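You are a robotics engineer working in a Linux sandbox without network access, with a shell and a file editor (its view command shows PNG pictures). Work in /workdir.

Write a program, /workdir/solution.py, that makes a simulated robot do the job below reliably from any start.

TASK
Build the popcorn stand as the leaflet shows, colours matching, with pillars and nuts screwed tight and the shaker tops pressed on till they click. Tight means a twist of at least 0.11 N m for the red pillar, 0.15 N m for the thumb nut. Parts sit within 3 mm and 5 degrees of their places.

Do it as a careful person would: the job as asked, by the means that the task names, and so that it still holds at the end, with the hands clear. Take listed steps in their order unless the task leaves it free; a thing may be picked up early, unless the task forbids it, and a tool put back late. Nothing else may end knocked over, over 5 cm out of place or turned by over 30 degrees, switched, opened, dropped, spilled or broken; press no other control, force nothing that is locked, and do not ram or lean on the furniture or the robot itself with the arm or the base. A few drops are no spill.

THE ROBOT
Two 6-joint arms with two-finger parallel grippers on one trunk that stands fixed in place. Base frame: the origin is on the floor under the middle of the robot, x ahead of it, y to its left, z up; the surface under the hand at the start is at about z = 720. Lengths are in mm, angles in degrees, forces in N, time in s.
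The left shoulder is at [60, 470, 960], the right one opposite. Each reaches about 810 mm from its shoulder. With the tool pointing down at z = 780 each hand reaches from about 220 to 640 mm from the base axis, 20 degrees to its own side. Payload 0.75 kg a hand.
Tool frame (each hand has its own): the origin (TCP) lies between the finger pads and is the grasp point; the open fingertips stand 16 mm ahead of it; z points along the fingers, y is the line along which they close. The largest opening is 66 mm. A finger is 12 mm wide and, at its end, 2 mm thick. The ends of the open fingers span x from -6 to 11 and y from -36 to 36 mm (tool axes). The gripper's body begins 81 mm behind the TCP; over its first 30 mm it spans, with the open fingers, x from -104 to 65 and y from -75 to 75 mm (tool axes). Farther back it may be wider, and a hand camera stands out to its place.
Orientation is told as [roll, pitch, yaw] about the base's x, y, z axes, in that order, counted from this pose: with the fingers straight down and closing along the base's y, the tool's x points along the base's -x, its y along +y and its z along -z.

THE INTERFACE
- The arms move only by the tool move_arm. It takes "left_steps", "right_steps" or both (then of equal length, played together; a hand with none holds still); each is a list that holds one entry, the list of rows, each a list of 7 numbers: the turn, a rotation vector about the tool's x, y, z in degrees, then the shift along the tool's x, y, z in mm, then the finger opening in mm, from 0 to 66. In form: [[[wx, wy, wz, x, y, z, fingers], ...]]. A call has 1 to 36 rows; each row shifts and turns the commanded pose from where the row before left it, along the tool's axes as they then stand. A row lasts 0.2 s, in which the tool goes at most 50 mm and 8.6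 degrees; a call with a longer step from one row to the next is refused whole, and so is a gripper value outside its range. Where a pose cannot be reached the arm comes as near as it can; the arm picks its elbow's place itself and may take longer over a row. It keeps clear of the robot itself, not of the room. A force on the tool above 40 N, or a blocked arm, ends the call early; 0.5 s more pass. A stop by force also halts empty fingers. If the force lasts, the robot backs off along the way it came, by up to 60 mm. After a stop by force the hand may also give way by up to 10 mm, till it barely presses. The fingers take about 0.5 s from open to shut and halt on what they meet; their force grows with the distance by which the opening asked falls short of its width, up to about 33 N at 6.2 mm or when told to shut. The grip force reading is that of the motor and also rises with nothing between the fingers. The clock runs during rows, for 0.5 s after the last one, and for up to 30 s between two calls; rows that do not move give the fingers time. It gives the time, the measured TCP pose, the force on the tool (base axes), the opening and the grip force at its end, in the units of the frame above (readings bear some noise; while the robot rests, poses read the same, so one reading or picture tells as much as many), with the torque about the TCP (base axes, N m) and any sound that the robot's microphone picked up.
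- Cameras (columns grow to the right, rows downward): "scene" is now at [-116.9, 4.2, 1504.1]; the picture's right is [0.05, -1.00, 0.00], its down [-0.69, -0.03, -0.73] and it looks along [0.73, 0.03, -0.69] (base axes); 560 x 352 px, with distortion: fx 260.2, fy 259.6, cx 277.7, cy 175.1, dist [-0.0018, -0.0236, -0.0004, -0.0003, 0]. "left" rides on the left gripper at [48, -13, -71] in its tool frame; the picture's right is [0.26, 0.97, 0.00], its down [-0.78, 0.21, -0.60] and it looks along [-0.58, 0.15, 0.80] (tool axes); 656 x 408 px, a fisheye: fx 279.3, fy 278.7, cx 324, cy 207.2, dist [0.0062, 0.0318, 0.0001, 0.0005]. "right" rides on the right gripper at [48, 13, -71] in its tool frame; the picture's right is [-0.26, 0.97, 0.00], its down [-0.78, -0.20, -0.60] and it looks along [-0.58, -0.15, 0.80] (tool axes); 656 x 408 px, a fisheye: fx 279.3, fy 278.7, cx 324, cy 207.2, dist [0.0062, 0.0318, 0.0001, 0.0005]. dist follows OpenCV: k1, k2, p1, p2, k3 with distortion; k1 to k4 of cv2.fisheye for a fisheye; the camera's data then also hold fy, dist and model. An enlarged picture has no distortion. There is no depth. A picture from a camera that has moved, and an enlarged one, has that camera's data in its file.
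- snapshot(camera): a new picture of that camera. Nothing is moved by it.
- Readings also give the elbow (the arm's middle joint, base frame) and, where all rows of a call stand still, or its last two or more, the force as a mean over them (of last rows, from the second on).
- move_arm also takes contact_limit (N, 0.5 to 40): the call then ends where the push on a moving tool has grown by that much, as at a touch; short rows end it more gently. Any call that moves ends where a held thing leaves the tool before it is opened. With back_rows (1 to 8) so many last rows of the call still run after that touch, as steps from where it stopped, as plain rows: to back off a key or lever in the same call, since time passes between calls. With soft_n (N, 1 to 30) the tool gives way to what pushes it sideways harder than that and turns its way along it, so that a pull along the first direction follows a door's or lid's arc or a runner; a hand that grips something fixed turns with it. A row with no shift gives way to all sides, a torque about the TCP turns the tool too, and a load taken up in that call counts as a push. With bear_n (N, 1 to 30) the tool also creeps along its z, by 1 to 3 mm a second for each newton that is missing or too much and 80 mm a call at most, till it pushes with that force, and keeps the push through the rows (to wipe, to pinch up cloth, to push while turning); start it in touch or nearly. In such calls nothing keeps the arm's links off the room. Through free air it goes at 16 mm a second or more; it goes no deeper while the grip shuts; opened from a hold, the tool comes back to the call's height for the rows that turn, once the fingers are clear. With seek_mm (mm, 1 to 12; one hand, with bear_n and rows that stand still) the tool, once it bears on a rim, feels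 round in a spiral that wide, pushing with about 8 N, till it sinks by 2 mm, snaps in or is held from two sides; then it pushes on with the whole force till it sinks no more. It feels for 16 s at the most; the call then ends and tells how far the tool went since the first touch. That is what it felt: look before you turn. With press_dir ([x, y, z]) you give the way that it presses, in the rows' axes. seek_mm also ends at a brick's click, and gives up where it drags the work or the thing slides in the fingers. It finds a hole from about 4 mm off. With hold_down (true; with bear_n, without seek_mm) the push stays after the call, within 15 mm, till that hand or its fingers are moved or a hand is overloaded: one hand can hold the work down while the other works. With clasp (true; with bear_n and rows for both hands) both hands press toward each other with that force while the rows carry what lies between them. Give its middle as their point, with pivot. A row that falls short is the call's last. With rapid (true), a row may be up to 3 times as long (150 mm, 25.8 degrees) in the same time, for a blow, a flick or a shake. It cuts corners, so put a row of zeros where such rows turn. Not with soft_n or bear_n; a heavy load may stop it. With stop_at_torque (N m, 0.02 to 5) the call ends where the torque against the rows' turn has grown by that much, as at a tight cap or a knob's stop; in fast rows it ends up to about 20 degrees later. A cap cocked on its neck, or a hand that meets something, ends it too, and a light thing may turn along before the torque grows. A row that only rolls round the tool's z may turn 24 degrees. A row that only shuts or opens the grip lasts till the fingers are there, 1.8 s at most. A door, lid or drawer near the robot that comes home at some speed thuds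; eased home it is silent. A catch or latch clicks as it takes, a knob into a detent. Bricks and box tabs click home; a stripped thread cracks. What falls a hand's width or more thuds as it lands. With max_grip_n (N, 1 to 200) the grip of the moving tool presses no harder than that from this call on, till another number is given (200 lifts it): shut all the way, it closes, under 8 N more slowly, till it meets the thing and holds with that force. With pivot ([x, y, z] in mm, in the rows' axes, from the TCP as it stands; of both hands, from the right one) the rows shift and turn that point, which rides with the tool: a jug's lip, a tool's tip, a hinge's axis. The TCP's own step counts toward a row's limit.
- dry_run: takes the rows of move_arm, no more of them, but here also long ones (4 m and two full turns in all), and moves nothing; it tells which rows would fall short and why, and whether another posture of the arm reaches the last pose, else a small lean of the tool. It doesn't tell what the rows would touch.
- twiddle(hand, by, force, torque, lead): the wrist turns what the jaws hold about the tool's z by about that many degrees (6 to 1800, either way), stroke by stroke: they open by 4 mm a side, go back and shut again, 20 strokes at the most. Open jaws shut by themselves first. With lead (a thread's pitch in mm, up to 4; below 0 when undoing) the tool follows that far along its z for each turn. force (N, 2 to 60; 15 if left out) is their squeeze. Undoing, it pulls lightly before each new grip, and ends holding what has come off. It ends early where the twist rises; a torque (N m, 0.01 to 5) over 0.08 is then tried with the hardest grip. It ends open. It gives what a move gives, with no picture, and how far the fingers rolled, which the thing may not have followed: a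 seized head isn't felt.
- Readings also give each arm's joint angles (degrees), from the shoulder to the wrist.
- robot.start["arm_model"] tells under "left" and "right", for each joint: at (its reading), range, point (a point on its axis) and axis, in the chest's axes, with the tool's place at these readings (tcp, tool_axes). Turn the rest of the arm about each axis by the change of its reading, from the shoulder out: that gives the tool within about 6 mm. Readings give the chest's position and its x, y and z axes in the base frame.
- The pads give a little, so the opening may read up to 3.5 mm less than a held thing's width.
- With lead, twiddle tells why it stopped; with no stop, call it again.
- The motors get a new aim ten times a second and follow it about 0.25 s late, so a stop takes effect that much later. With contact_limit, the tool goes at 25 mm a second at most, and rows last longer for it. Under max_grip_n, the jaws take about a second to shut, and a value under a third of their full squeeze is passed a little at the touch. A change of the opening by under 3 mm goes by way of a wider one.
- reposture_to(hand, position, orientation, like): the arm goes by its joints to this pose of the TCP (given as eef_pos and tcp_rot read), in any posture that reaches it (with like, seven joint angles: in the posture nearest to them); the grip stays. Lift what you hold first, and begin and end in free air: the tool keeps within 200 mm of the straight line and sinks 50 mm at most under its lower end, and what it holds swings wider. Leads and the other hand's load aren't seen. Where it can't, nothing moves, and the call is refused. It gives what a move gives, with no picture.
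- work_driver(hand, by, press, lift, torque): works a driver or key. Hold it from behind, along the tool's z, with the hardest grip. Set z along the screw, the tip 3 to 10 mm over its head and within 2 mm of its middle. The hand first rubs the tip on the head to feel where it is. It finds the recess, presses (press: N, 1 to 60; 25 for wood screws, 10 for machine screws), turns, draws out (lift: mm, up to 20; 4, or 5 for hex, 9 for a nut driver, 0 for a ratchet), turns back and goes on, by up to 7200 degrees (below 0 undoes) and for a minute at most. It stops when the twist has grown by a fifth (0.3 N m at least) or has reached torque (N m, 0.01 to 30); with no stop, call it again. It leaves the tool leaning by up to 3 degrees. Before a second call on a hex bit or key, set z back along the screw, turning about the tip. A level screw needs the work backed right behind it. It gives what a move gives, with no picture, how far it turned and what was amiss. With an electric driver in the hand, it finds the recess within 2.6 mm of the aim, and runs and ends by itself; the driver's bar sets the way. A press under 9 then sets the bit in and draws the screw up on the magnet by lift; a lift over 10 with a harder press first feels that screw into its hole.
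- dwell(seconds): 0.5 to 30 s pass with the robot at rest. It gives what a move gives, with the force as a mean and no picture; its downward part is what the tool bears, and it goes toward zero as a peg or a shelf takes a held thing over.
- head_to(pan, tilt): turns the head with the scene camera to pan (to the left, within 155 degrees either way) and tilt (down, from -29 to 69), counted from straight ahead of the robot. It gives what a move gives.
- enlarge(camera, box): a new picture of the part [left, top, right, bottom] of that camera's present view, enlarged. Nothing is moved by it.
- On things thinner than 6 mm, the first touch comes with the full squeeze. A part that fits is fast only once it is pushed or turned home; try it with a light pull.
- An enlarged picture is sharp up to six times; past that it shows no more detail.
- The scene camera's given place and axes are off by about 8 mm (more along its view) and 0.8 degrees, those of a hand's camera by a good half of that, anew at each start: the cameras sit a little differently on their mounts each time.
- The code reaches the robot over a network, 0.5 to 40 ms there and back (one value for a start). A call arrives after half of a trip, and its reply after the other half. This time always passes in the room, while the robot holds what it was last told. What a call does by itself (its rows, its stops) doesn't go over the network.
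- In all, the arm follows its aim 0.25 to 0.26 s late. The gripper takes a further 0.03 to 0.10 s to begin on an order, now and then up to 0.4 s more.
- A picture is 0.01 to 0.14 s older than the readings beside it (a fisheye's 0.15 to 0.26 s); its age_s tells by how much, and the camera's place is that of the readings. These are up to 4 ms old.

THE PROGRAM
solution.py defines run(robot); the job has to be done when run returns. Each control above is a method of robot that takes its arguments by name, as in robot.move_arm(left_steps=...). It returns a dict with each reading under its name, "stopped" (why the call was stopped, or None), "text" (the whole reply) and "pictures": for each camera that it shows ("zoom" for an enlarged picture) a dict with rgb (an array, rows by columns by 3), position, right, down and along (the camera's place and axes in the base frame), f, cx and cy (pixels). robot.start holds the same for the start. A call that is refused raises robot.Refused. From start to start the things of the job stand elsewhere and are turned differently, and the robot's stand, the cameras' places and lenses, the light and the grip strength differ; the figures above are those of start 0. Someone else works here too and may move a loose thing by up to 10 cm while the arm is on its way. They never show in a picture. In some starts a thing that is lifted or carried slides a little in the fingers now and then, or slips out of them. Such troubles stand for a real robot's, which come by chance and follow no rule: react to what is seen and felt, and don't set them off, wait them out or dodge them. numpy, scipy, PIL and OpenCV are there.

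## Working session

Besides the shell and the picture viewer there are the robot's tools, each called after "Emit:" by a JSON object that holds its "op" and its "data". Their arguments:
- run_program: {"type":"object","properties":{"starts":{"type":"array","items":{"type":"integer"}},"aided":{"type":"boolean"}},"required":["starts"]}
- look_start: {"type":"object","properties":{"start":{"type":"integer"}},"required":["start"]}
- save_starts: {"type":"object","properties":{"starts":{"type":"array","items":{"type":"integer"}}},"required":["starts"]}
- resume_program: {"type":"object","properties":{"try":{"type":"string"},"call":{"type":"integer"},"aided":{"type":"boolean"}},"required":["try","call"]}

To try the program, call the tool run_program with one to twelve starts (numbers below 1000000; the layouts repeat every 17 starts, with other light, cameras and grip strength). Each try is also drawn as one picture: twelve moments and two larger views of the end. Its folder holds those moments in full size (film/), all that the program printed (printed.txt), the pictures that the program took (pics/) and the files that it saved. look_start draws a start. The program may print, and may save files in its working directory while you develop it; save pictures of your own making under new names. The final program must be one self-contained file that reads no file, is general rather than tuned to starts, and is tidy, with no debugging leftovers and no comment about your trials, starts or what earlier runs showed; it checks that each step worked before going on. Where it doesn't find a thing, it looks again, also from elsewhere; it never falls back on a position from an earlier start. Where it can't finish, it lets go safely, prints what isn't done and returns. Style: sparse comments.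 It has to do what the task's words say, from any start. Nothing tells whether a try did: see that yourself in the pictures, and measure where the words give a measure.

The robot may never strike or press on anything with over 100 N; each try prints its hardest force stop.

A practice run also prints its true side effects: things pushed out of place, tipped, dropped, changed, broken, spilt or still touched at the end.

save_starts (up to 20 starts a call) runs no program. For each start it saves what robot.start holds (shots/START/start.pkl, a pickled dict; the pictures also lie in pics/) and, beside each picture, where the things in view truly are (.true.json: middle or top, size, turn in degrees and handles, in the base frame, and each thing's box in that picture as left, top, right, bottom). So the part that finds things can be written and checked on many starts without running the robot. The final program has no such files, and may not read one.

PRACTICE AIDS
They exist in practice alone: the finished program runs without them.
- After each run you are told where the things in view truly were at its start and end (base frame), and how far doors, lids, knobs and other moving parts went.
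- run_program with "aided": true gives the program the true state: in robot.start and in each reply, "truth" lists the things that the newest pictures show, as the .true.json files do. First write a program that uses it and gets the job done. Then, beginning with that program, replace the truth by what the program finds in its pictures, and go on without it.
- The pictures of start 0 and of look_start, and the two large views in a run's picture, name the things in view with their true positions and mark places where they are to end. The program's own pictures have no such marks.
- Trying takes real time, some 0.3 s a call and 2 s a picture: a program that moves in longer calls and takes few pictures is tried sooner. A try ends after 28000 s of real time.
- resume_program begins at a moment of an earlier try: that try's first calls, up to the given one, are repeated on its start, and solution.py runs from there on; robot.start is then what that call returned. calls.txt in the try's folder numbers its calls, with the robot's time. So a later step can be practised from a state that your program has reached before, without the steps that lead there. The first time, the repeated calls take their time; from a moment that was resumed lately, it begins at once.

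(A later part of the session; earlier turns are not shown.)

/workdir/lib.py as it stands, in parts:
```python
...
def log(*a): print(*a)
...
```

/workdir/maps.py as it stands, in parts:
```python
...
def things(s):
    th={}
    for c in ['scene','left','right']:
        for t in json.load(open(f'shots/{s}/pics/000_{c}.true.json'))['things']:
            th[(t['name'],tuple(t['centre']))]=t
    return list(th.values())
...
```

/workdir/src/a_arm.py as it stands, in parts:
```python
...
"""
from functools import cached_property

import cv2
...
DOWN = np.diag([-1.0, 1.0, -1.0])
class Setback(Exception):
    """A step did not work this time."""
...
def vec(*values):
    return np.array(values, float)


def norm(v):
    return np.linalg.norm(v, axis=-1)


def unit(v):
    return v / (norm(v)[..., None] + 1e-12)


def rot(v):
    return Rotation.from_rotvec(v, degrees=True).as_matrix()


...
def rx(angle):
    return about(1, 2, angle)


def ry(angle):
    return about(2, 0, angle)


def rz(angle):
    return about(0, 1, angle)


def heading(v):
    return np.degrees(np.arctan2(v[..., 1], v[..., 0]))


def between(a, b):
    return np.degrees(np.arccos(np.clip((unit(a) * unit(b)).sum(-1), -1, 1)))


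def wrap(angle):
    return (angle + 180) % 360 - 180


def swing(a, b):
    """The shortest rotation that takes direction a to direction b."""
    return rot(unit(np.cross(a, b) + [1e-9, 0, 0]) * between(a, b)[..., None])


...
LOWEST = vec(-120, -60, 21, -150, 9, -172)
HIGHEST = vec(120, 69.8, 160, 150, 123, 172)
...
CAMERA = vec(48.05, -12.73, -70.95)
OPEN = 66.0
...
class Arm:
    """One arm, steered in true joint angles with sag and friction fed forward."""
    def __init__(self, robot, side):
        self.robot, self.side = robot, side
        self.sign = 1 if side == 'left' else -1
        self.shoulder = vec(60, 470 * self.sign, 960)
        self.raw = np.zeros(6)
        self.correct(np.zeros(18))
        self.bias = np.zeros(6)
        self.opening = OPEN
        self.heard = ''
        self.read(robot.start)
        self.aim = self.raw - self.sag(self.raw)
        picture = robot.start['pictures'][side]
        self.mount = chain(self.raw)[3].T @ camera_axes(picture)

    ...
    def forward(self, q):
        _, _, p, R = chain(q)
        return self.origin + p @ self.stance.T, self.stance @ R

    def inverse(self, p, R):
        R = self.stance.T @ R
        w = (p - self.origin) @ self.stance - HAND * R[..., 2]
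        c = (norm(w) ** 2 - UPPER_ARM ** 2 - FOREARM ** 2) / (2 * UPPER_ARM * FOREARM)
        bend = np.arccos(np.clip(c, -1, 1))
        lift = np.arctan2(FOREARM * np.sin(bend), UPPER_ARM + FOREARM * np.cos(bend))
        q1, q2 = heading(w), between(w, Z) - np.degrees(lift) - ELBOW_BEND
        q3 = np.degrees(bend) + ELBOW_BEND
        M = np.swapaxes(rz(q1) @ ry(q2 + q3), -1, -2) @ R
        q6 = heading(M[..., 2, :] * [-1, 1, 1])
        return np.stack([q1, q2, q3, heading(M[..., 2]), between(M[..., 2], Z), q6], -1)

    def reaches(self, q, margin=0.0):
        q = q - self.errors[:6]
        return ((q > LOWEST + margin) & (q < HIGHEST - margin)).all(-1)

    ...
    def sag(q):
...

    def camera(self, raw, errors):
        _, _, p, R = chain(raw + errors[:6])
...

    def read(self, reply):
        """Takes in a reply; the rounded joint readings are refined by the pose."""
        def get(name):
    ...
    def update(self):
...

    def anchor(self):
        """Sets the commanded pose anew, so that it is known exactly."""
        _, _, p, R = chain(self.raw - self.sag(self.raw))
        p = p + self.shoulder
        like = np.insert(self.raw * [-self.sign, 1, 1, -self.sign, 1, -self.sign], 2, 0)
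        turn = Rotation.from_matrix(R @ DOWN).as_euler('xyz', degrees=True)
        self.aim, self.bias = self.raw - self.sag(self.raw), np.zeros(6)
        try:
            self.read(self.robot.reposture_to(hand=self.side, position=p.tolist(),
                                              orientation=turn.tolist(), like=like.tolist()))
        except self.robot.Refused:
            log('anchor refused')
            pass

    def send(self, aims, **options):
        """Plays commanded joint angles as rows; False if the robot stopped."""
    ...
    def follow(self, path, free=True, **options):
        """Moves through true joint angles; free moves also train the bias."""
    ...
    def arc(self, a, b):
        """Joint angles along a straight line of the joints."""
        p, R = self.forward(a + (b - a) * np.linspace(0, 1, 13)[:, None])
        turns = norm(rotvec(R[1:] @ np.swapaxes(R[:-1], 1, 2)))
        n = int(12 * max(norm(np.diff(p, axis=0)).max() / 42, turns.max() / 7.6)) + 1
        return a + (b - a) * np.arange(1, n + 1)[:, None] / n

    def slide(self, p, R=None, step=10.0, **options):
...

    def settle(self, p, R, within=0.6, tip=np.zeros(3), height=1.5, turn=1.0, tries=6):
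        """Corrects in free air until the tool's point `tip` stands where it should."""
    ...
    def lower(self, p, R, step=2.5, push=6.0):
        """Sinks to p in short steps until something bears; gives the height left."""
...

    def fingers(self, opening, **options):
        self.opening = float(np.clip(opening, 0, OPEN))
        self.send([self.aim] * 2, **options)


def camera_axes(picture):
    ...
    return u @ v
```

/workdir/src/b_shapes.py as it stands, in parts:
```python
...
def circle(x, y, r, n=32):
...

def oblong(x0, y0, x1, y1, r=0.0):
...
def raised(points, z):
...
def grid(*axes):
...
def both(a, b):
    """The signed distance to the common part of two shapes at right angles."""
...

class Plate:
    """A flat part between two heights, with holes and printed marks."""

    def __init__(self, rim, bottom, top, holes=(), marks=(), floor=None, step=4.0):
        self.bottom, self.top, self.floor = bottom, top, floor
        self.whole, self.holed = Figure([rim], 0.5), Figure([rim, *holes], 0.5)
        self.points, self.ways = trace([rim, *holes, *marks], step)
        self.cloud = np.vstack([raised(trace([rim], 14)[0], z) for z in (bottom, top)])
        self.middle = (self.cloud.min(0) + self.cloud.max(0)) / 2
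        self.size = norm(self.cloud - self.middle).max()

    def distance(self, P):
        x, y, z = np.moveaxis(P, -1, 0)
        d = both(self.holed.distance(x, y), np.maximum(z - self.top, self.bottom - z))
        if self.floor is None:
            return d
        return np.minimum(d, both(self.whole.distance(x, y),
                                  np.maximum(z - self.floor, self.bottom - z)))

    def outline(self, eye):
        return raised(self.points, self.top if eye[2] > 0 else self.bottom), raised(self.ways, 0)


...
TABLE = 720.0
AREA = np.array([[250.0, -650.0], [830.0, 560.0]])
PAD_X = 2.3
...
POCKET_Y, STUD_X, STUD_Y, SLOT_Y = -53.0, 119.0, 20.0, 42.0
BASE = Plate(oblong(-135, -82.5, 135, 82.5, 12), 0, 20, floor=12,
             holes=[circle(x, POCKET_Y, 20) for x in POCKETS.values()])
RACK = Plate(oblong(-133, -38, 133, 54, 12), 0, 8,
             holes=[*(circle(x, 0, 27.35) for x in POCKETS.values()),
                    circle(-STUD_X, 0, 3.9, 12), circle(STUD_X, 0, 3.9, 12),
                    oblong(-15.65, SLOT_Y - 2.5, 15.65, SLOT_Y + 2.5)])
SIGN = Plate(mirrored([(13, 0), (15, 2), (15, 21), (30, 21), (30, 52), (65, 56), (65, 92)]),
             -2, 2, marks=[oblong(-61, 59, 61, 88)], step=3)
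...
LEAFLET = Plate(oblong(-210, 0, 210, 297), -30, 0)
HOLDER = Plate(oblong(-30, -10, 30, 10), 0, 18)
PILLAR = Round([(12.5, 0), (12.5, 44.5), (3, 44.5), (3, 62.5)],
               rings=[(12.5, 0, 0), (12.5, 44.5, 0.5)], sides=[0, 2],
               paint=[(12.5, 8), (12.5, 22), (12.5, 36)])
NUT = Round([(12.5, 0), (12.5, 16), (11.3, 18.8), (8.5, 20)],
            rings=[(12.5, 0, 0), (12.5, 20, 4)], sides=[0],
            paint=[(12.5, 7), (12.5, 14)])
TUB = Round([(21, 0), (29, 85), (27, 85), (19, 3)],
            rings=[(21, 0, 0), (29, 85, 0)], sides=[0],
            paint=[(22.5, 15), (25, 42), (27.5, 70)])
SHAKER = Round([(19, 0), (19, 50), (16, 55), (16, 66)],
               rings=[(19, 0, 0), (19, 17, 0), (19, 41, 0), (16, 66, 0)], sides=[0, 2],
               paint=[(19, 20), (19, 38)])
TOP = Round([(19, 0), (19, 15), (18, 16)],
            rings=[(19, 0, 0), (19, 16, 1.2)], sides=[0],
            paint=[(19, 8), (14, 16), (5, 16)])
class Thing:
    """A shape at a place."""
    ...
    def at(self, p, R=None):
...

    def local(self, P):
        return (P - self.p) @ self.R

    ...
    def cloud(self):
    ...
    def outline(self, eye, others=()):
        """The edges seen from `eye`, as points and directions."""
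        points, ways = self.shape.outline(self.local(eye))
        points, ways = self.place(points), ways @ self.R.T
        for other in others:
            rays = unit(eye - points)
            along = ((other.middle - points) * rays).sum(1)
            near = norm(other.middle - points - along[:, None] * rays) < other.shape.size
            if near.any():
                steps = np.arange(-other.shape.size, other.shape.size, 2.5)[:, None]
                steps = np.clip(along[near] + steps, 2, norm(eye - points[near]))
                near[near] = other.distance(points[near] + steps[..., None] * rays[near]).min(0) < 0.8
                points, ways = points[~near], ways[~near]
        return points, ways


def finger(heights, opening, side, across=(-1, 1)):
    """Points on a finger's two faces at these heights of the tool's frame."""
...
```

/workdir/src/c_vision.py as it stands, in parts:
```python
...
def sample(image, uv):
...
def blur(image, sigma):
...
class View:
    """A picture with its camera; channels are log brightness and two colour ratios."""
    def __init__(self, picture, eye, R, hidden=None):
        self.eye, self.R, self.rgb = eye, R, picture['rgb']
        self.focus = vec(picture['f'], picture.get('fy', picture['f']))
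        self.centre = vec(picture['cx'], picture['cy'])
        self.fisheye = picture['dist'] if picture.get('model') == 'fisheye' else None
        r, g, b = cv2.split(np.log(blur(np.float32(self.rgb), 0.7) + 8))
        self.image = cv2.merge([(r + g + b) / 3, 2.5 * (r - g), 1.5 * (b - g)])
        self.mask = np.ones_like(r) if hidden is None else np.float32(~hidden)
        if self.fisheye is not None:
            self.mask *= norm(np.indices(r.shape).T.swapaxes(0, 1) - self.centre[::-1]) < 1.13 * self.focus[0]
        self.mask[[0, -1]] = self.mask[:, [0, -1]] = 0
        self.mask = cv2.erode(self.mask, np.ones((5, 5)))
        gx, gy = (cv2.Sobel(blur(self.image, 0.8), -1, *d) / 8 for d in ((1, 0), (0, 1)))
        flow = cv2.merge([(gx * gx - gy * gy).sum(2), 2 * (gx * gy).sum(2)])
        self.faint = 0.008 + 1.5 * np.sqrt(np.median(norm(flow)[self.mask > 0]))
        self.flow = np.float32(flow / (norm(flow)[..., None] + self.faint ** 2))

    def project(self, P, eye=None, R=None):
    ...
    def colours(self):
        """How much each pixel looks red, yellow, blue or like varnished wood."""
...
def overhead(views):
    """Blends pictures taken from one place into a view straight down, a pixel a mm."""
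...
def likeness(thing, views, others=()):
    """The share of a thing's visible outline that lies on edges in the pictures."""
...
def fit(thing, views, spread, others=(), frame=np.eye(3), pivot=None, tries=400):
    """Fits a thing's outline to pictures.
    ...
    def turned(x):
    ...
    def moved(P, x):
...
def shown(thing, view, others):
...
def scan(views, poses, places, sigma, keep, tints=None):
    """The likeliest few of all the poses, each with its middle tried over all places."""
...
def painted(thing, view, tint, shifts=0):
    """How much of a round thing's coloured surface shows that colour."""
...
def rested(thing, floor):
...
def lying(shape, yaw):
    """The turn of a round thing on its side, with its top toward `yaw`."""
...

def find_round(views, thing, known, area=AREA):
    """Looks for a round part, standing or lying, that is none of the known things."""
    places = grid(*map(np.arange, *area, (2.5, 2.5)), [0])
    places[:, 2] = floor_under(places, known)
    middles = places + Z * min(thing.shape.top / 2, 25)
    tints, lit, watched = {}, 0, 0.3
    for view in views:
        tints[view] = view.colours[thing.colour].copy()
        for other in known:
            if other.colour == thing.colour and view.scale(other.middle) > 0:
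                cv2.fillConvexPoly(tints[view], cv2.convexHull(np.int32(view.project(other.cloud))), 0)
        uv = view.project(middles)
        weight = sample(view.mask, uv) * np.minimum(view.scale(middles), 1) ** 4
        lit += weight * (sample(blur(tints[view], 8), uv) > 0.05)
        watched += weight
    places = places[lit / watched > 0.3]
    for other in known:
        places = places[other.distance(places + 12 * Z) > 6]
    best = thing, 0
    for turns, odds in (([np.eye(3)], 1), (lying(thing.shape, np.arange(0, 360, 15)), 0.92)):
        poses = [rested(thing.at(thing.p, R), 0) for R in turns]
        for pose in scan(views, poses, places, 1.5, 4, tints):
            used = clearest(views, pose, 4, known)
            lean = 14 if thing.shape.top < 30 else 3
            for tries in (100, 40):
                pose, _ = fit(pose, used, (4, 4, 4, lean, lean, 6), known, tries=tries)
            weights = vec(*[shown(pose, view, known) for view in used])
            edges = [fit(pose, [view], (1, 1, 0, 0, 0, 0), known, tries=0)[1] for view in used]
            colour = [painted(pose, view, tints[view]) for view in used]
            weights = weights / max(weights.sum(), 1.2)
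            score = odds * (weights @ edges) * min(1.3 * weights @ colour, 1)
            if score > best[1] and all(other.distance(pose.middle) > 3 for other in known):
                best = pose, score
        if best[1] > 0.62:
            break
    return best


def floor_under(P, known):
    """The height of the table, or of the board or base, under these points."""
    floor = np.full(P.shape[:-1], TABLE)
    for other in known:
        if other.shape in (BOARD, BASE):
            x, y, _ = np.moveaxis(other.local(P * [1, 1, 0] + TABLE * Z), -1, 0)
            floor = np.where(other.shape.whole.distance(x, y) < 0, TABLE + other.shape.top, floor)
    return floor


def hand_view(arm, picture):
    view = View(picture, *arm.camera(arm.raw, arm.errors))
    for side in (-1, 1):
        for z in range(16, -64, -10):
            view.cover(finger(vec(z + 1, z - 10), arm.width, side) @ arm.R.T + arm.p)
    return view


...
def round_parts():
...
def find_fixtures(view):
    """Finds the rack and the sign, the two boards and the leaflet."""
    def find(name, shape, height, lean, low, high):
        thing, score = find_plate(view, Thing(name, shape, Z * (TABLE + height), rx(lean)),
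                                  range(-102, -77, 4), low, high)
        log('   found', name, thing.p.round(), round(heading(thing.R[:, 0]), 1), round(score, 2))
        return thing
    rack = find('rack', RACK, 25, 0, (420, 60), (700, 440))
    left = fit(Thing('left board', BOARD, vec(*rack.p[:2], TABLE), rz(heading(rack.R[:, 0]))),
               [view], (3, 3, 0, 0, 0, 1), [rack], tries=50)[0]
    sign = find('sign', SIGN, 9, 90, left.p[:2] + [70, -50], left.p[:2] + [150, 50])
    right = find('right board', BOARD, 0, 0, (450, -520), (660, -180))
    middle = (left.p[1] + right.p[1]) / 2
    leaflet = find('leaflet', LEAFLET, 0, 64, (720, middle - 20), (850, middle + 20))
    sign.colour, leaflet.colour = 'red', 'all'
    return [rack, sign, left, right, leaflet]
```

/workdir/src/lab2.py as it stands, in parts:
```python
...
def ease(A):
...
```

```bash
cd /workdir
python - <<'E'
s=open('src/c_vision.py').read()
def rep(a,b):
    global s
    assert a in s,a
    s=s.replace(a,b)
a=s.index("def find_round("); b=s.index("def floor_under(")
s=s[:a]+'''def find_round(views, thing, known, area=AREA):
    """Looks for a round part, standing or lying, that is none of the known things."""
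    places = grid(*map(np.arange, *area, (2, 2)), [0])
    places[:, 2] = floor_under(places, known)
    tints, lit = {}, False
    for view in views:
        tint = tints[view] = view.colours[thing.colour].copy()
        for other in known:
            if other.colour == thing.colour and (other.middle - view.eye) @ view.R[:, 2] > 0:
                cv2.fillConvexPoly(tint, cv2.convexHull(np.int32(view.project(other.cloud))), 0)
        middles = view.project(places + Z * min(thing.shape.top / 2, 30))
        lit |= sample(blur(tint, 10), middles) > 0.04
    places = places[lit]
    for other in known:
        places = places[other.distance(places + 12 * Z) > 2]
    best = thing, 0
    for turns, odds in (([np.eye(3)], 1), (lying(thing.shape, np.arange(0, 360, 12)), 0.8)):
        poses = [rested(thing.at(thing.p, R), 0) for R in turns]
        for pose in scan(views, poses, places, 1.5, 4, tints):
            for floor in floors_near(pose, known):
                sight = pose.middle - views[0].eye
                guess = pose.at(pose.p + sight * (rested(pose, floor).p - pose.p)[2] / sight[2])
                found, score = fit(guess, views, leeway(pose, known, 3), known, tries=80)
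                colour = max(painted(found, view, tints[view]) for view in views)
                share = max(shown(found, view, known) for view in views)
                score *= odds * min(1.5 * colour, 1) * min(2 * share, 1)
                if score > best[1] and all(other.distance(found.middle) > 3 for other in known):
                    best = found, score
        if best[1] > 0.7:
            break
    return best


def floors_near(thing, known):
    ring = raised(circle(0, 0, thing.shape.radius + 3, 12), 0)
    return np.unique(floor_under(thing.middle + ring, known))


def leeway(thing, known, shift):
    """How far a part at rest may be from where it is thought to be."""
    if isinstance(thing.shape, Plate):
        return shift, shift, 1.5, 1, 1, 2
    lean = 1 if len(floors_near(thing, known)) == 1 else 14 if thing.shape.top < 30 else 4
    return shift, shift, 1.5, lean, lean, 5 if thing.tilt > 10 else 0


'''+s[b:]
rep("    sign.colour, leaflet.colour = 'red', 'all'\n    return [rack, sign, left, right, leaflet]\n",'''    sign.colour, rack.colour = 'red', 'wood'
    holder = Thing('holder', Block(-30, -10, 0, 30, 10, 18), sign.p, rz(heading(sign.R[:, 0])))
    ribs = Thing('ribs', Block(-36, -50, 9, 36, 50, 24), left.p, left.R)
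    wall = Thing('wall', Block(-500, -100, 0, 1500, 0, 2000), Y * (middle - 590))
    return [rack, sign, left, right, leaflet, holder, ribs, wall,
            Thing('table', Block(100, -1000, 0, 1000, 1000, TABLE)),
            Thing('trunk', Block(-300, -600, 0, 175, 600, 830))]
''')
rep('''def hand_view(arm, picture):''','''def hand_view(arm, picture):''')
rep("            self.mask *= norm(np.indices(r.shape).T.swapaxes(0, 1) - self.centre[::-1]) < 1.13 * self.focus[0]\n",
"            v, u = np.indices(r.shape)\n            self.mask *= np.hypot(u - self.centre[0], v - self.centre[1]) < 1.13 * self.focus[0]\n")
open('src/c_vision.py','w').write(s)

s=open('src/b_shapes.py').read()
rep('''class Plate:''','''class Block:
    """A box, given by two opposite corners, that only has to be kept clear of."""

    def __init__(self, *corners):
        low, high = vec(*corners).reshape(2, 3)
        self.middle, self.half = (low + high) / 2, (high - low) / 2
        self.size = norm(self.half)

    def distance(self, P):
        x, y, z = np.moveaxis(abs(P - self.middle) - self.half, -1, 0)
        return both(both(x, y), z)


class Plate:''')
rep("HOLDER = Plate(oblong(-30, -10, 30, 10), 0, 18)\n","")
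rep("            if near.any():\n                steps","            if near.any() and other.shape.size < 170:\n                steps")
rep('''    def local(self, P):''','''    def moved(self, p, R):
        """The thing as seen from outside the frame (p, R) that it is given in."""
        return self.at(p + R @ self.p, R @ self.R)

    def within(self, p, R):
        return self.at((self.p - p) @ R, R.T @ self.R)

    def local(self, P):''')
open('src/b_shapes.py','w').write(s)

s=open('src/a_arm.py').read()
rep("def inverse(self, p, R):","def inverse(self, p, R, least_bend=0.0):")
rep("bend = np.arccos(np.clip(c, -1, 1))","bend = np.maximum(np.arccos(np.clip(c, -1, 1)), np.radians(least_bend))")
rep('''        n = int(12 * max(norm(np.diff(p, axis=0)).max() / 42, turns.max() / 7.6)) + 1
''','''        n = int(max(12 * norm(np.diff(p, axis=0)).max() / 42, 12 * turns.max() / 7.6,
                    abs(b - a)[:3].max() / 7)) + 1
''')
rep("        self.heard = ''\n","        self.heard = ''\n        self.held = None\n")
open('src/a_arm.py','w').write(s)
E
cat > src/d_plan.py <<'E'


# ---------------------------------------------------------------- planning

Grasp = namedtuple('Grasp', 'held opening width force cost')
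Choice = namedtuple('Choice', 'cost arm grasp thing')
FLOORS = ('table', 'left board', 'right board')
HAND_BALLS = np.array([(x, y, -86, 14) for x in (-10, 10) for y in range(-66, 67, 22)] + [
    (56, -15, -81, 19), (35, -10, -88, 13), (-12, 0, -117, 32), (-55, 0, -125, 22),
    (-80, 0, -120, 22), (-100, 0, -114, 22), (0, 0, -160, 40), (0, 0, -200, 45)], float)


def hand_balls(arm, opening, held):
    """The hand and what it holds as rows of x, y, z and radius."""
    heights = (16, 10, 3, -5, -14, -24, -35, -45, -60, -75)
    points = [finger(heights, opening, side, (-1, 0, 1)) for side in (-1, 1)]
    points += [held.cloud] if held else []
    return np.vstack([raised(np.vstack(points), 0), HAND_BALLS * [1, arm.sign, 1, 1]])


def gaps(arm, p, R, opening, things, held=None):
    """For each pose of the tool, how near the hand comes to any of the things."""
    balls = hand_balls(arm, opening, held)
    P = p[:, None] + balls[:, :3] @ np.swapaxes(R, 1, 2)
    gap = np.full(len(p), 60.0)
    for thing in things:
        near = thing.distance(p - 80 * R[..., 2]) < 230
        if near.any():
            gap[near] = np.minimum(gap[near], (thing.distance(P[near]) - balls[:, 3]).min(1))
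    return gap


def tool_pose(held, p, R):
    """Where the tool is when the thing that it holds is at (p, R)."""
    R = R @ held.R.T
    return p - R @ held.p, R


def grasps(thing, final):
    """The ways to hold a thing, best first; final ones are fit for mounting it."""
    shape, ways = thing.shape, []

    def add(place, R, depth, opening, width, cost, force=200, across=PAD_X):
        held = thing.at(np.zeros(3), np.eye(3)).within(place - R @ vec(across, 0, depth), R)
        ways.append(Grasp(held, opening, width, force, cost))

    flips = DOWN @ rz([0, 180])
    if shape is BASE:
        for x, lean, flip in product((-33, 33), range(-40, 41, 10), flips):
            add(vec(x, POCKET_Y, 14.5 + abs(lean) / 10), rz(90) @ ry(lean) @ flip,
                16, 50, 27, abs(lean) / 12)
    elif shape is RACK:
        for flip in flips:
            add(vec(-33, 0, 4), rz(90) @ flip, 10, 35, 11, 0)
    elif shape is SIGN:
        for lean, depth, flip in product((50, 55, 60), (6, 17.8), flips):
            add(vec(0, 37, 0), rx(lean - 90) @ rz(90) @ flip, depth, OPEN, 59,
                (lean - 50) / 30 + depth / 6)
    elif shape is TUB and thing.tilt < 45:
        for lean, flip in product([0] if final else range(-70, 71, 5), flips):
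            add(vec(0, 27.6, 76), rx(-5.4) @ ry(lean) @ flip, 8, 36, 1, abs(lean) / 30, 15)
    else:
        height, opening, width = {PILLAR: (29, 46, 24), NUT: (12, 46, 24), TOP: (11, 58, 37),
                                  SHAKER: (33, 58, 37), TUB: (48, OPEN, 49)}[shape]
        for lean, depth in product([0] if final else range(-175, 181, 5), (8, 10.5)):
            add(Z * height, ry(lean) @ DOWN, depth, opening, width,
                abs(lean) / 30 + (depth - 8) / 3, 15 if shape is TUB else 200, PAD_X if lean else 0)
    return sorted(ways, key=lambda grasp: grasp.cost)


class Planner:
    """Knows where things are and finds poses and paths between them."""

    def __init__(self, arms):
        self.arms = self.left, self.right = arms
        self.things = {}
        self.keep_out = []

    def note(self, *things):
        self.things.update((thing.name, thing) for thing in things)

    def others(self, *names):
        return [thing for name, thing in self.things.items() if name not in names]

    def choose(self, arm, grasp, thing, shifts=np.zeros((1, 3)), costs=0.0, yaws=(0,),
               roll=None, skip=()):
        """The best way for the hand to be on a thing, shifted and turned; None if none."""
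        spins = np.arange(0, 360, 10) if isinstance(thing.shape, Round) else [0]
        turns = (rz(yaws)[:, None] @ thing.R @ rz(spins)).reshape(-1, 3, 3)
        axes = turns @ grasp.held.R.T
        turns = turns[(axes[:, 2, 2] < -0.3) & (abs(axes[:, 2, 1]) < 0.72)]
        M = np.tile(turns, (len(shifts), 1, 1))
        P = np.repeat(thing.middle + shifts, len(turns), 0) - M @ thing.shape.middle
        p, R = tool_pose(grasp.held, P, M)
        q = arm.inverse(p, R)
        cost = np.repeat(costs + np.zeros(len(shifts)), len(turns)) + grasp.cost
        cost += 6 * abs(R[:, 2, 1]) + 2 * (1 + R[:, 2, 2]) + ~arm.reaches(q, 6)
        cost += abs(q[:, 5] - arm.q[5]) / 400 if roll is None else abs(q[:, 5] - roll) / 60
        fine = np.flatnonzero(arm.reaches(q, 2) & arm.reaches(arm.inverse(p + 15 * Z, R)))
        fine = fine[np.argsort(cost[fine])[:120]]
        if not len(fine):
            return None
        p, R, P, M, cost = p[fine], R[fine], P[fine], M[fine], cost[fine]
        solids, back = self.others(thing.name, *FLOORS, *skip), -R[..., 2]
        gap = np.min([gaps(arm, p + way, R, grasp.opening, solids)
                      for way in (0, 25 * back, 55 * back, 25 * Z, 55 * Z)], 0)
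        low = gaps(arm, p, R, grasp.opening, [self.things[name] for name in FLOORS])
        own = gaps(arm, -np.outer([0, 8, 16, 25], Z), np.tile(np.eye(3), (4, 1, 1)),
                   grasp.opening, [grasp.held]).min()
        cost += np.maximum(16 - gap, 0) ** 2 / 40
        cost[(gap < 3) | (low < (-1 if thing.shape is SIGN else 1.2)) | (own < 0.9)] = np.inf
        i = cost.argmin()
        return Choice(cost[i], arm, grasp, thing.at(P[i], M[i])) if cost[i] < np.inf else None

    def ways_to_take(self, arms, thing, final=False, skip=()):
        ways = [self.choose(arm, grasp, thing, skip=skip)
                for arm in arms for grasp in grasps(thing, final)]
        return sorted(filter(None, ways), key=lambda way: way.cost)

    def way_to_put(self, arm, grasp, taker, turn, yaws=(0,)):
        """The best free place, within easy reach of `taker`, to put a thing down so turned."""
        thing = rested(grasp.held.at(np.zeros(3), turn), 0)
        thing = thing.at(thing.p - thing.middle * [1, 1, 0])
        radius = norm(thing.cloud[:, :2]).max()
        P = grid(range(280, 640, 15), range(-620, 540, 15), [0])
        floors = floor_under(P[:, None] + raised(circle(0, 0, radius + 8, 12), 0), self.others())
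        P[:, 2] = floors.max(1)
        room = np.min([other.distance(P + 15 * Z) - radius for other in
                       self.others(thing.name, *FLOORS) + self.keep_out], 0)
        reach = norm((P - taker.origin)[:, :2])
        fine = (np.ptp(floors, axis=1) == 0) & (room > 22) & (reach > 250) & (reach < 565)
        costs = np.maximum(70 - room, 0) / 20 + abs(reach - 400) / 300
        drop = 7 * Z if thing.shape is SIGN else 0
        return self.choose(arm, grasp, thing, P[fine] + drop, costs[fine], yaws)

    def way_to_shift(self, thing, taker, skip=()):
        """How to take a thing and put it down where it is easier for `taker` to get."""
        takes = self.ways_to_take(self.arms, thing, skip=skip)
        if thing.shape is SIGN:
            rests = [(np.eye(3), range(0, 360, 20))]
        else:
            rests = [(np.eye(3), (0,)), (lying(thing.shape, 180), (-30, 0, 30))]
        for turn, yaws in rests:
            best = np.inf, None
            for take in takes:
                if take.cost + take.grasp.cost < best[0] - 0.7:
                    put = self.way_to_put(take.arm, take.grasp, taker, turn, yaws)
                    if put and take.cost + put.cost < best[0]:
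                        best = take.cost + put.cost, (take, put)
            if best[1]:
                return best[1]
        return None

    def route(self, arm, goal, margin=28.0):
        """Joint angles that lead up, over everything and down to the goal."""
        (a, A), (b, B) = arm.forward(arm.q), arm.forward(goal)
        solids, balls = self.others(), hand_balls(arm, arm.opening, arm.held)
        hang = max((balls[:, 3] - balls[:, :3] @ R[2]).max() for R in (A, B))
        least = TABLE + 108 + hang if norm((a - b)[:2]) > 50 else min(a[2], b[2])
        best = -np.inf, None
        for height in least + np.arange(0, 200, 25):
            up, down = (arm.inverse(np.linspace(p, vec(*p[:2], height), max(int((height - p[2]) / 30) + 2, 2)), R, 12)
                        if height > p[2] + 2 else q[None] for p, R, q in ((a, A, arm.q), (b, B, goal)))
            up, down = (np.clip(q, LOWEST + arm.errors[:6], HIGHEST + arm.errors[:6]) for q in (up, down))
            over = arm.arc(up[-1], down[-1])
            path = np.vstack([up, over, down[-2::-1]])
            gap = gaps(arm, *arm.forward(path), max(arm.opening, arm.width), solids, arm.held)
            wanted = np.full(len(path), min(gap[0], gap[-1], 6) - 2)
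            away = np.minimum(*(norm(arm.forward(over)[0] - p) / 2 + g for p, g in ((a, gap[0]), (b, gap[-1]))))
            wanted[len(up):len(up) + len(over)] = np.minimum(away - 5, margin)
            best = max(best, ((gap - wanted).min(), path[1:]), key=lambda option: option[0])
            if best[0] >= 0:
                break
        if best[0] < -4:
            raise Setback('no free way for the arm')
        return best[1]

    def viewpoints(self, arm, target, near, far, slant, margin):
        """Random joint angles from which the hand camera sees the target, and its places."""
        random, n, gaze = np.random.default_rng(0), 5000, ry(-19) @ Z
        way = unit(random.normal(Z, [slant, slant, 0], (n, 3)))
        R = swing(gaze, -way) @ rot(gaze * random.uniform(-180, 180, (n, 1)))
        eye = target + way * random.uniform(near, far, (n, 1))
        p = eye - R @ (CAMERA * [1, arm.sign, 1])
        q = arm.inverse(p, R)
        fine = arm.reaches(q, 6) & (R[:, 2, 2] < -0.55) & (p[:, 2] > TABLE + 110 + margin) & (p[:, 0] > 250)
        fine[fine] = gaps(arm, p[fine], R[fine], OPEN, self.others(), arm.held) > margin
        if not fine.any():
            raise Setback('no place to look from')
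        return q[fine], eye[fine]

    def base_path(self):
        """Poses that lead the base out from between the boards, round, and to the work place."""
        base, yaw = self.things['base'], heading(self.things['base'].R[:, 0])
        middle = np.mean([self.things[name].p[1] for name in FLOORS[1:]])
        turn = wrap(WORK_YAW - yaw)
        marks = [(*base.p[:2], yaw), (*WORK_PLACE, yaw + turn)]
        if abs(turn) > 12:
            marks[1:1] = [(362, middle, yaw), (362, middle, yaw + turn)]
        if marks[-2][0] > WORK_PLACE[0] + 20 and abs(middle - WORK_PLACE[1]) > 30:
            marks[-1:-1] = [(WORK_PLACE[0], middle, yaw + turn)]
        path = [base]
        for a, b in zip(np.array(marks), np.array(marks[1:])):
            for x, y, yaw in np.linspace(a, b, int(norm((b - a) / [10, 10, 3.5])) + 2)[1:]:
                path.append(base.at(vec(x, y, base.p[2]), rz(yaw)))
        return path


WORK_PLACE, WORK_YAW = vec(320, -25), -90.0
E
cat > src/e_handle.py <<'E'


# ---------------------------------------------------------------- handling

SEEN = 0.42


class Handler(Planner):
    """Looks at things, takes them and puts them down."""

    def __init__(self, robot):
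        super().__init__([Arm(robot, 'left'), Arm(robot, 'right')])
        self.robot = robot
        self.scene_error = np.zeros(6)
        self.parts = {thing.name: thing for thing in round_parts()}
        self.sure = set()

    def go(self, arm, q, margin=28.0):
        other = self.arms[arm is self.left]
        if norm(other.p - self.rest_place(other)) > 60:
            self.park(other)
        self.move(arm, self.route(arm, q, margin))

    def move(self, arm, path):
        last = path[-2] if len(path) > 1 else arm.q
        if not arm.follow(np.vstack([path[:-1], 0.3 * last + 0.7 * path[-1], path[-1]])):
            raise Setback(arm.stopped)

    @staticmethod
    def rest_place(arm):
        return vec(250, 430 * arm.sign, 1080)

    def park(self, arm):
        self.move(arm, self.route(arm, arm.inverse(self.rest_place(arm), DOWN)))

    def look(self, arm):
        """A picture of the hand camera, taken when the arm has come to rest."""
        for _ in range(4):
            before = arm.raw
            arm.send([arm.aim])
            if abs(arm.raw - before).max() < 0.15:
                break
        view = hand_view(arm, self.robot.snapshot(camera=arm.side)['pictures'][arm.side])
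        log_view(view, arm)
        return view

    def look_at(self, arm, target, count=1, distance=220):
        """Pictures of a place from above, each from another side."""
        q, eyes = self.viewpoints(arm, target, distance, distance + 90, 0.4, 25)
        ways, views = unit(eyes - target), []
        cost = between(ways, Z) / 25 + norm(eyes - target) / 60
        for _ in range(count):
            i = (cost + abs(q - arm.q).max(1) / 90).argmin()
            self.go(arm, q[i])
            views.append(self.look(arm))
            cost += np.maximum(30 - between(ways, ways[i]), 0) / 5
        return views

    def survey(self):
        """A view of the whole table from the scene camera."""
        for arm in self.arms:
            self.park(arm)
        self.robot.head_to(pan=0, tilt=45)
        self.robot.dwell(seconds=0.5)

        def view(picture):
            return View(picture, picture['position'] + self.scene_error[:3],
                        rot(self.scene_error[3:]) @ camera_axes(picture))

        def starts(values, size, limit):
            low, high = max(values.min(), 0), min(values.max(), limit)
            return np.linspace(low, high - size, int((high - low) / (0.92 * size)) + 1)

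        whole = view(self.robot.snapshot(camera='scene')['pictures']['scene'])
        u, v = whole.project(grid(*np.linspace(*AREA, 20).T, [TABLE, TABLE + 90])).T
        high = int(0.55 * np.ptp(v))
        wide, zooms = int(1.6 * high), []
        for top in starts(v, high, whole.mask.shape[0]):
            for left in starts(u[abs(v - top - high / 2) < high / 2], wide, whole.mask.shape[1]):
                box = [int(left), int(top), int(left) + wide, int(top) + high]
                zooms.append(view(self.robot.enlarge(camera='scene', box=box)['pictures']['zoom']))
        top = overhead(zooms)
        log_view(top, None)
        return top

    def nearest_arm(self, place):
        return self.left if place[1] > 0 else self.right

    def lose(self, thing):
        self.parts[thing.name] = thing
        self.things.pop(thing.name, None)
        self.sure.discard(thing.name)

    def spot(self, views, name, centre=None, reach=0):
        """Searches pictures for a part and notes it; tells whether it was there."""
        thing, known = self.things.get(name) or self.parts[name], self.others(name)
        area = AREA if centre is None else (centre[:2] - reach, centre[:2] + reach)
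        if isinstance(thing.shape, Round):
            found, score = find_round(views, thing, known, area)
        else:
            found, score = find_flat(views, thing, known, area)
        log_spot(self, views, thing, known, area, found, score)
        if score > SEEN:
            self.note(found)
        return score > SEEN

    def inspect(self, name, reach=24, count=1):
        """Takes a close look at a part where it was last, and at its neighbours."""
        thing = self.things.get(name) or self.parts[name]
        arm = self.nearest_arm(thing.middle)
        views = self.look_at(arm, thing.middle, count, 170 + reach + thing.shape.size / 2)
        if not self.spot(views, name, thing.middle, reach):
            self.lose(thing)
            return False
        self.sure.add(name)
        for other in self.others(*self.sure):
            if isinstance(other.shape, Round) and norm(other.middle - thing.middle) < 130:
                if shown(other, views[0], self.others(other.name)) > 0.7:
                    self.spot(views, other.name, other.middle, 24)
        return True

    def locate(self, name):
        """Makes sure where a part is, looking ever farther afield."""
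        if name in self.sure or name in self.things and self.inspect(name):
            return self.things[name]
        if self.parts[name].p.any() and self.inspect(name, 130, 2) and self.inspect(name):
            return self.things[name]
        if self.spot([self.survey()], name) and self.inspect(name):
            return self.things[name]
        places = grid((720, 540, 340), (420, 250, 50, -150, -330, -490), [TABLE])
        side = 1 if self.parts[name].shape in (PILLAR, NUT, SIGN, RACK) else -1
        for place in sorted(places, key=lambda place: side * place[1] < 0):
            with suppress(Setback):
                views = self.look_at(self.nearest_arm(place), place, 1, 290)
                if self.spot(views, name, place, 150) and self.inspect(name, count=2):
                    return self.things[name]
        raise Setback(f'the {name} is nowhere to be seen')

    def refit(self, views, thing, spread, skip=(), **options):
        """Fits a thing anew where it is thought to be; None if it is not there."""
        known = self.others(thing.name, *FLOORS, *skip)
        known += [arm.held.moved(arm.p, arm.R) for arm in self.arms
                  if arm.held and arm.held.name != thing.name]
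        found, score = fit(thing, views, spread, known, tries=120, **options)
        log_fit(self, views, thing, spread, known, options, found, score)
        return found if score > 0.33 else None

    def check_hold(self, arm, view):
        """Measures how the part lies in the fingers."""
        found = self.refit([view], arm.held.moved(arm.p, arm.R), (2.5, 0.7, 2.5, 1.5, 5, 1.5),
                           frame=arm.R, pivot=arm.p + 8 * arm.R[:, 2])
        if not found:
            raise Setback(f'the {arm.held.name} is not in the hand as it should be')
        arm.held = found.within(arm.p, arm.R)

    def grip(self, way):
        """Goes to a thing, looks at it on the way in, and shuts the fingers on it."""
        _, arm, grasp, thing = way
        p, R = tool_pose(grasp.held, thing.p, thing.R)
        arm.opening, views = OPEN, []
        self.go(arm, arm.inverse(p - 65 * R[:, 2], R, 12))
        for back, shift in ((30, 4), (0, 2)):
            views.append(self.look(arm))
            spread = leeway(thing, self.others(), shift)
            found = self.refit(views, thing, spread)
            if not found or likeness(found, views[-1:], self.others(thing.name)) < 0.25:
                self.lose(thing)
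                raise Setback(f'the {thing.name} is no longer where it was')
            level = spread[3] <= 1 and thing.shape is not SIGN and found.tilt < 5
            thing = found.at(found.p, swing(found.R[:, 2], Z) @ found.R) if level else found
            p, R = tool_pose(grasp.held, thing.p, thing.R)
            if back:
                arm.slide(p - back * R[:, 2], R, 15)
                arm.settle(p - back * R[:, 2], R, 2, height=4, turn=2)
        self.note(thing)
        self.sure.discard(thing.name)
        arm.fingers(grasp.opening, max_grip_n=grasp.force)
        if not arm.slide(p + Z, R, 8):
            raise Setback(arm.stopped)
        arm.settle(p, R, 0.8, height=1.0, turn=1.5)
        if norm(arm.p - p) > 5:
            raise Setback(f'the fingers did not get round the {thing.name}')
        arm.fingers(0)
        if not -4 < arm.width - grasp.width < 3:
            arm.fingers(grasp.opening)
            raise Setback(f'the fingers did not shut on the {thing.name}')
        held = thing.within(arm.p, arm.R)
        arm.held, arm.grasp = held.at(held.p + Y * (grasp.held.middle - held.middle)[1]), grasp
        self.lose(thing)

    def take(self, way):
        arm = way.arm
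        self.grip(way)
        rise = np.outer([2, 5, 9, 14, 20, 28, 38, 50], Z)
        self.move(arm, arm.inverse(arm.p + rise, np.tile(arm.R, (len(rise), 1, 1)), 12))
        self.check_hold(arm, self.look(arm))

    def release(self, arm):
        """Opens the hand, notes where the part is, and backs away."""
        thing = arm.held.moved(arm.p, arm.R)
        arm.ease()
        arm.fingers(arm.grasp.opening)
        arm.held = None
        self.note(thing)
        self.withdraw(arm)
        return thing

    def withdraw(self, arm):
        back = np.outer([4, 10, 20, 35, 55], -arm.R[:, 2])
        self.move(arm, arm.inverse(arm.p + back, np.tile(arm.R, (len(back), 1, 1)), 12))

    def put(self, arm, thing):
        """Sets the held thing down in the given pose."""
        p, R = tool_pose(arm.held, thing.p, thing.R)
        self.go(arm, arm.inverse(p + 20 * Z, R, 12))
        arm.slide(p + 4 * Z, R, 6)
        arm.lower(p - 2 * Z, R, push=4.5)
        self.release(arm)

    def set_aside(self, arm, taker):
        """Puts the held thing down at a free place, standing if that can be done."""
        grasp = arm.grasp._replace(held=arm.held)
        for turn, yaws in rests(arm.held.shape):
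            way = self.way_to_put(arm, grasp, taker, turn, yaws)
            if way:
                return self.put(arm, way.thing)
        raise Setback(f'there is no place to put the {arm.held.name}')

    def shift(self, name, taker, waiting=()):
        """Moves a part to a handier place, or else first whatever is in its way."""
        thing = self.locate(name)
        way = None if thing.shape is RACK else self.way_to_shift(thing, taker)
        log('  shift', name, way and (way[0].arm.side, round(way[0].cost, 1), way[1].thing.middle.round(), round(way[1].thing.tilt)))
        if way:
            self.take(way[0])
            return self.set_aside(way[0].arm, taker)
        return self.make_room(thing, lambda skip: self.way_to_shift(thing, taker, skip), waiting)

    def make_room(self, thing, possible, waiting=()):
        """Moves away one of the neighbours without which something would be possible."""
        near = [other for other in self.others(thing.name, *waiting)
                if other.name in self.takers and other.name not in self.mounted
                and other.shape is not RACK and norm(other.middle - thing.middle) < 260]
        names = [other.name for other in sorted(near, key=lambda other: other.middle[0])]
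        for skip in [*combinations(names, 1), *combinations(names, 2), names]:
            if skip and possible(skip):
                self.keep_out.append(self.things[skip[0]])
                try:
                    return self.shift(skip[0], self.takers[skip[0]], (thing.name, *waiting))
                finally:
                    self.keep_out.pop()
        self.sure.discard(thing.name)
        raise Setback(f'the {thing.name} cannot be reached')

    def fetch(self, name, seat):
        """Brings a part into the hand that mounts it, held as is needed for that."""
        arm = self.takers[name]

        def ways(skip=()):
            return [way for way in self.ways_to_take([arm], thing, True, skip)
                    if self.choose(arm, way.grasp, seat)]

        for _ in range(6):
            thing = self.locate(name)
            found = ways()
            if found:
                return self.take(found[0])
            if isinstance(thing.shape, Round):
                self.shift(name, arm)
            else:
                self.make_room(thing, ways)
        raise Setback(f'the {name} cannot be taken')
E
python - <<'E'
s=open('/workdir/src/d_plan.py').read()
def rep(a,b):
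    global s
    assert a in s,a
    s=s.replace(a,b)
rep('''        if thing.shape is SIGN:
            rests = [(np.eye(3), range(0, 360, 20))]
        else:
            rests = [(np.eye(3), (0,)), (lying(thing.shape, 180), (-30, 0, 30))]
        for turn, yaws in rests:''','''        for turn, yaws in rests(thing.shape):''')
rep('''class Planner:''','''def rests(shape):
    """The turns in which a part is put down, the preferred one first."""
    if isinstance(shape, Plate):
        return [(np.eye(3), range(0, 360, 15))]
    return [(np.eye(3), (0,)), (lying(shape, 180), (-30, 0, 30))]


class Planner:''')
open('/workdir/src/d_plan.py','w').write(s)
s=open('/workdir/src/a_arm.py').read()
rep("from functools import cached_property\n","from collections import namedtuple\nfrom contextlib import suppress\nfrom functools import cached_property\nfrom itertools import combinations, product\n")
rep("        self.held = None\n","        self.held = self.grasp = None\n")
rep('''    def fingers(self''','''    def ease(self):
        """Stops pressing on whatever the tool touches."""
        self.send([self.raw - self.sag(self.raw) + self.bias])

    def fingers(self''')
open('/workdir/src/a_arm.py','w').write(s)
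s=open('/workdir/src/e_handle.py').read()
rep("        self.sure = set()\n","        self.sure, self.mounted, self.takers = set(), set(), {}\n")
open('/workdir/src/e_handle.py','w').write(s)
s=open('/workdir/src/c_vision.py').read()
rep('''def find_round(''','''def find_flat(views, thing, known, area):
    """Looks for a flat part that is turned about as it was, or else lies any way round."""
    places = grid(*map(np.arange, *area, (4, 4)), [0])
    best = fit(thing, views, leeway(thing, known, 5), known, tries=150)
    kept = [thing.at(thing.p, rz(yaw) @ thing.R) for yaw in range(-40, 41, 4)]
    fallen = [rested(thing.at(thing.p, rz(yaw)), TABLE + 4) for yaw in range(0, 360, 5)]
    for poses in (kept, fallen):
        for pose in scan(views[:1], poses, places, 3, 4) if best[1] < 0.5 else ():
            found = fit(pose, views, (4, 4, 4, 1, 1, 2), known, tries=100)
            if found[1] > best[1] and shown(found[0], views[0], known) > 0.5:
                best = found
    return best


def find_round(''')
open('/workdir/src/c_vision.py','w').write(s)
E
```

```text
(no output)
```

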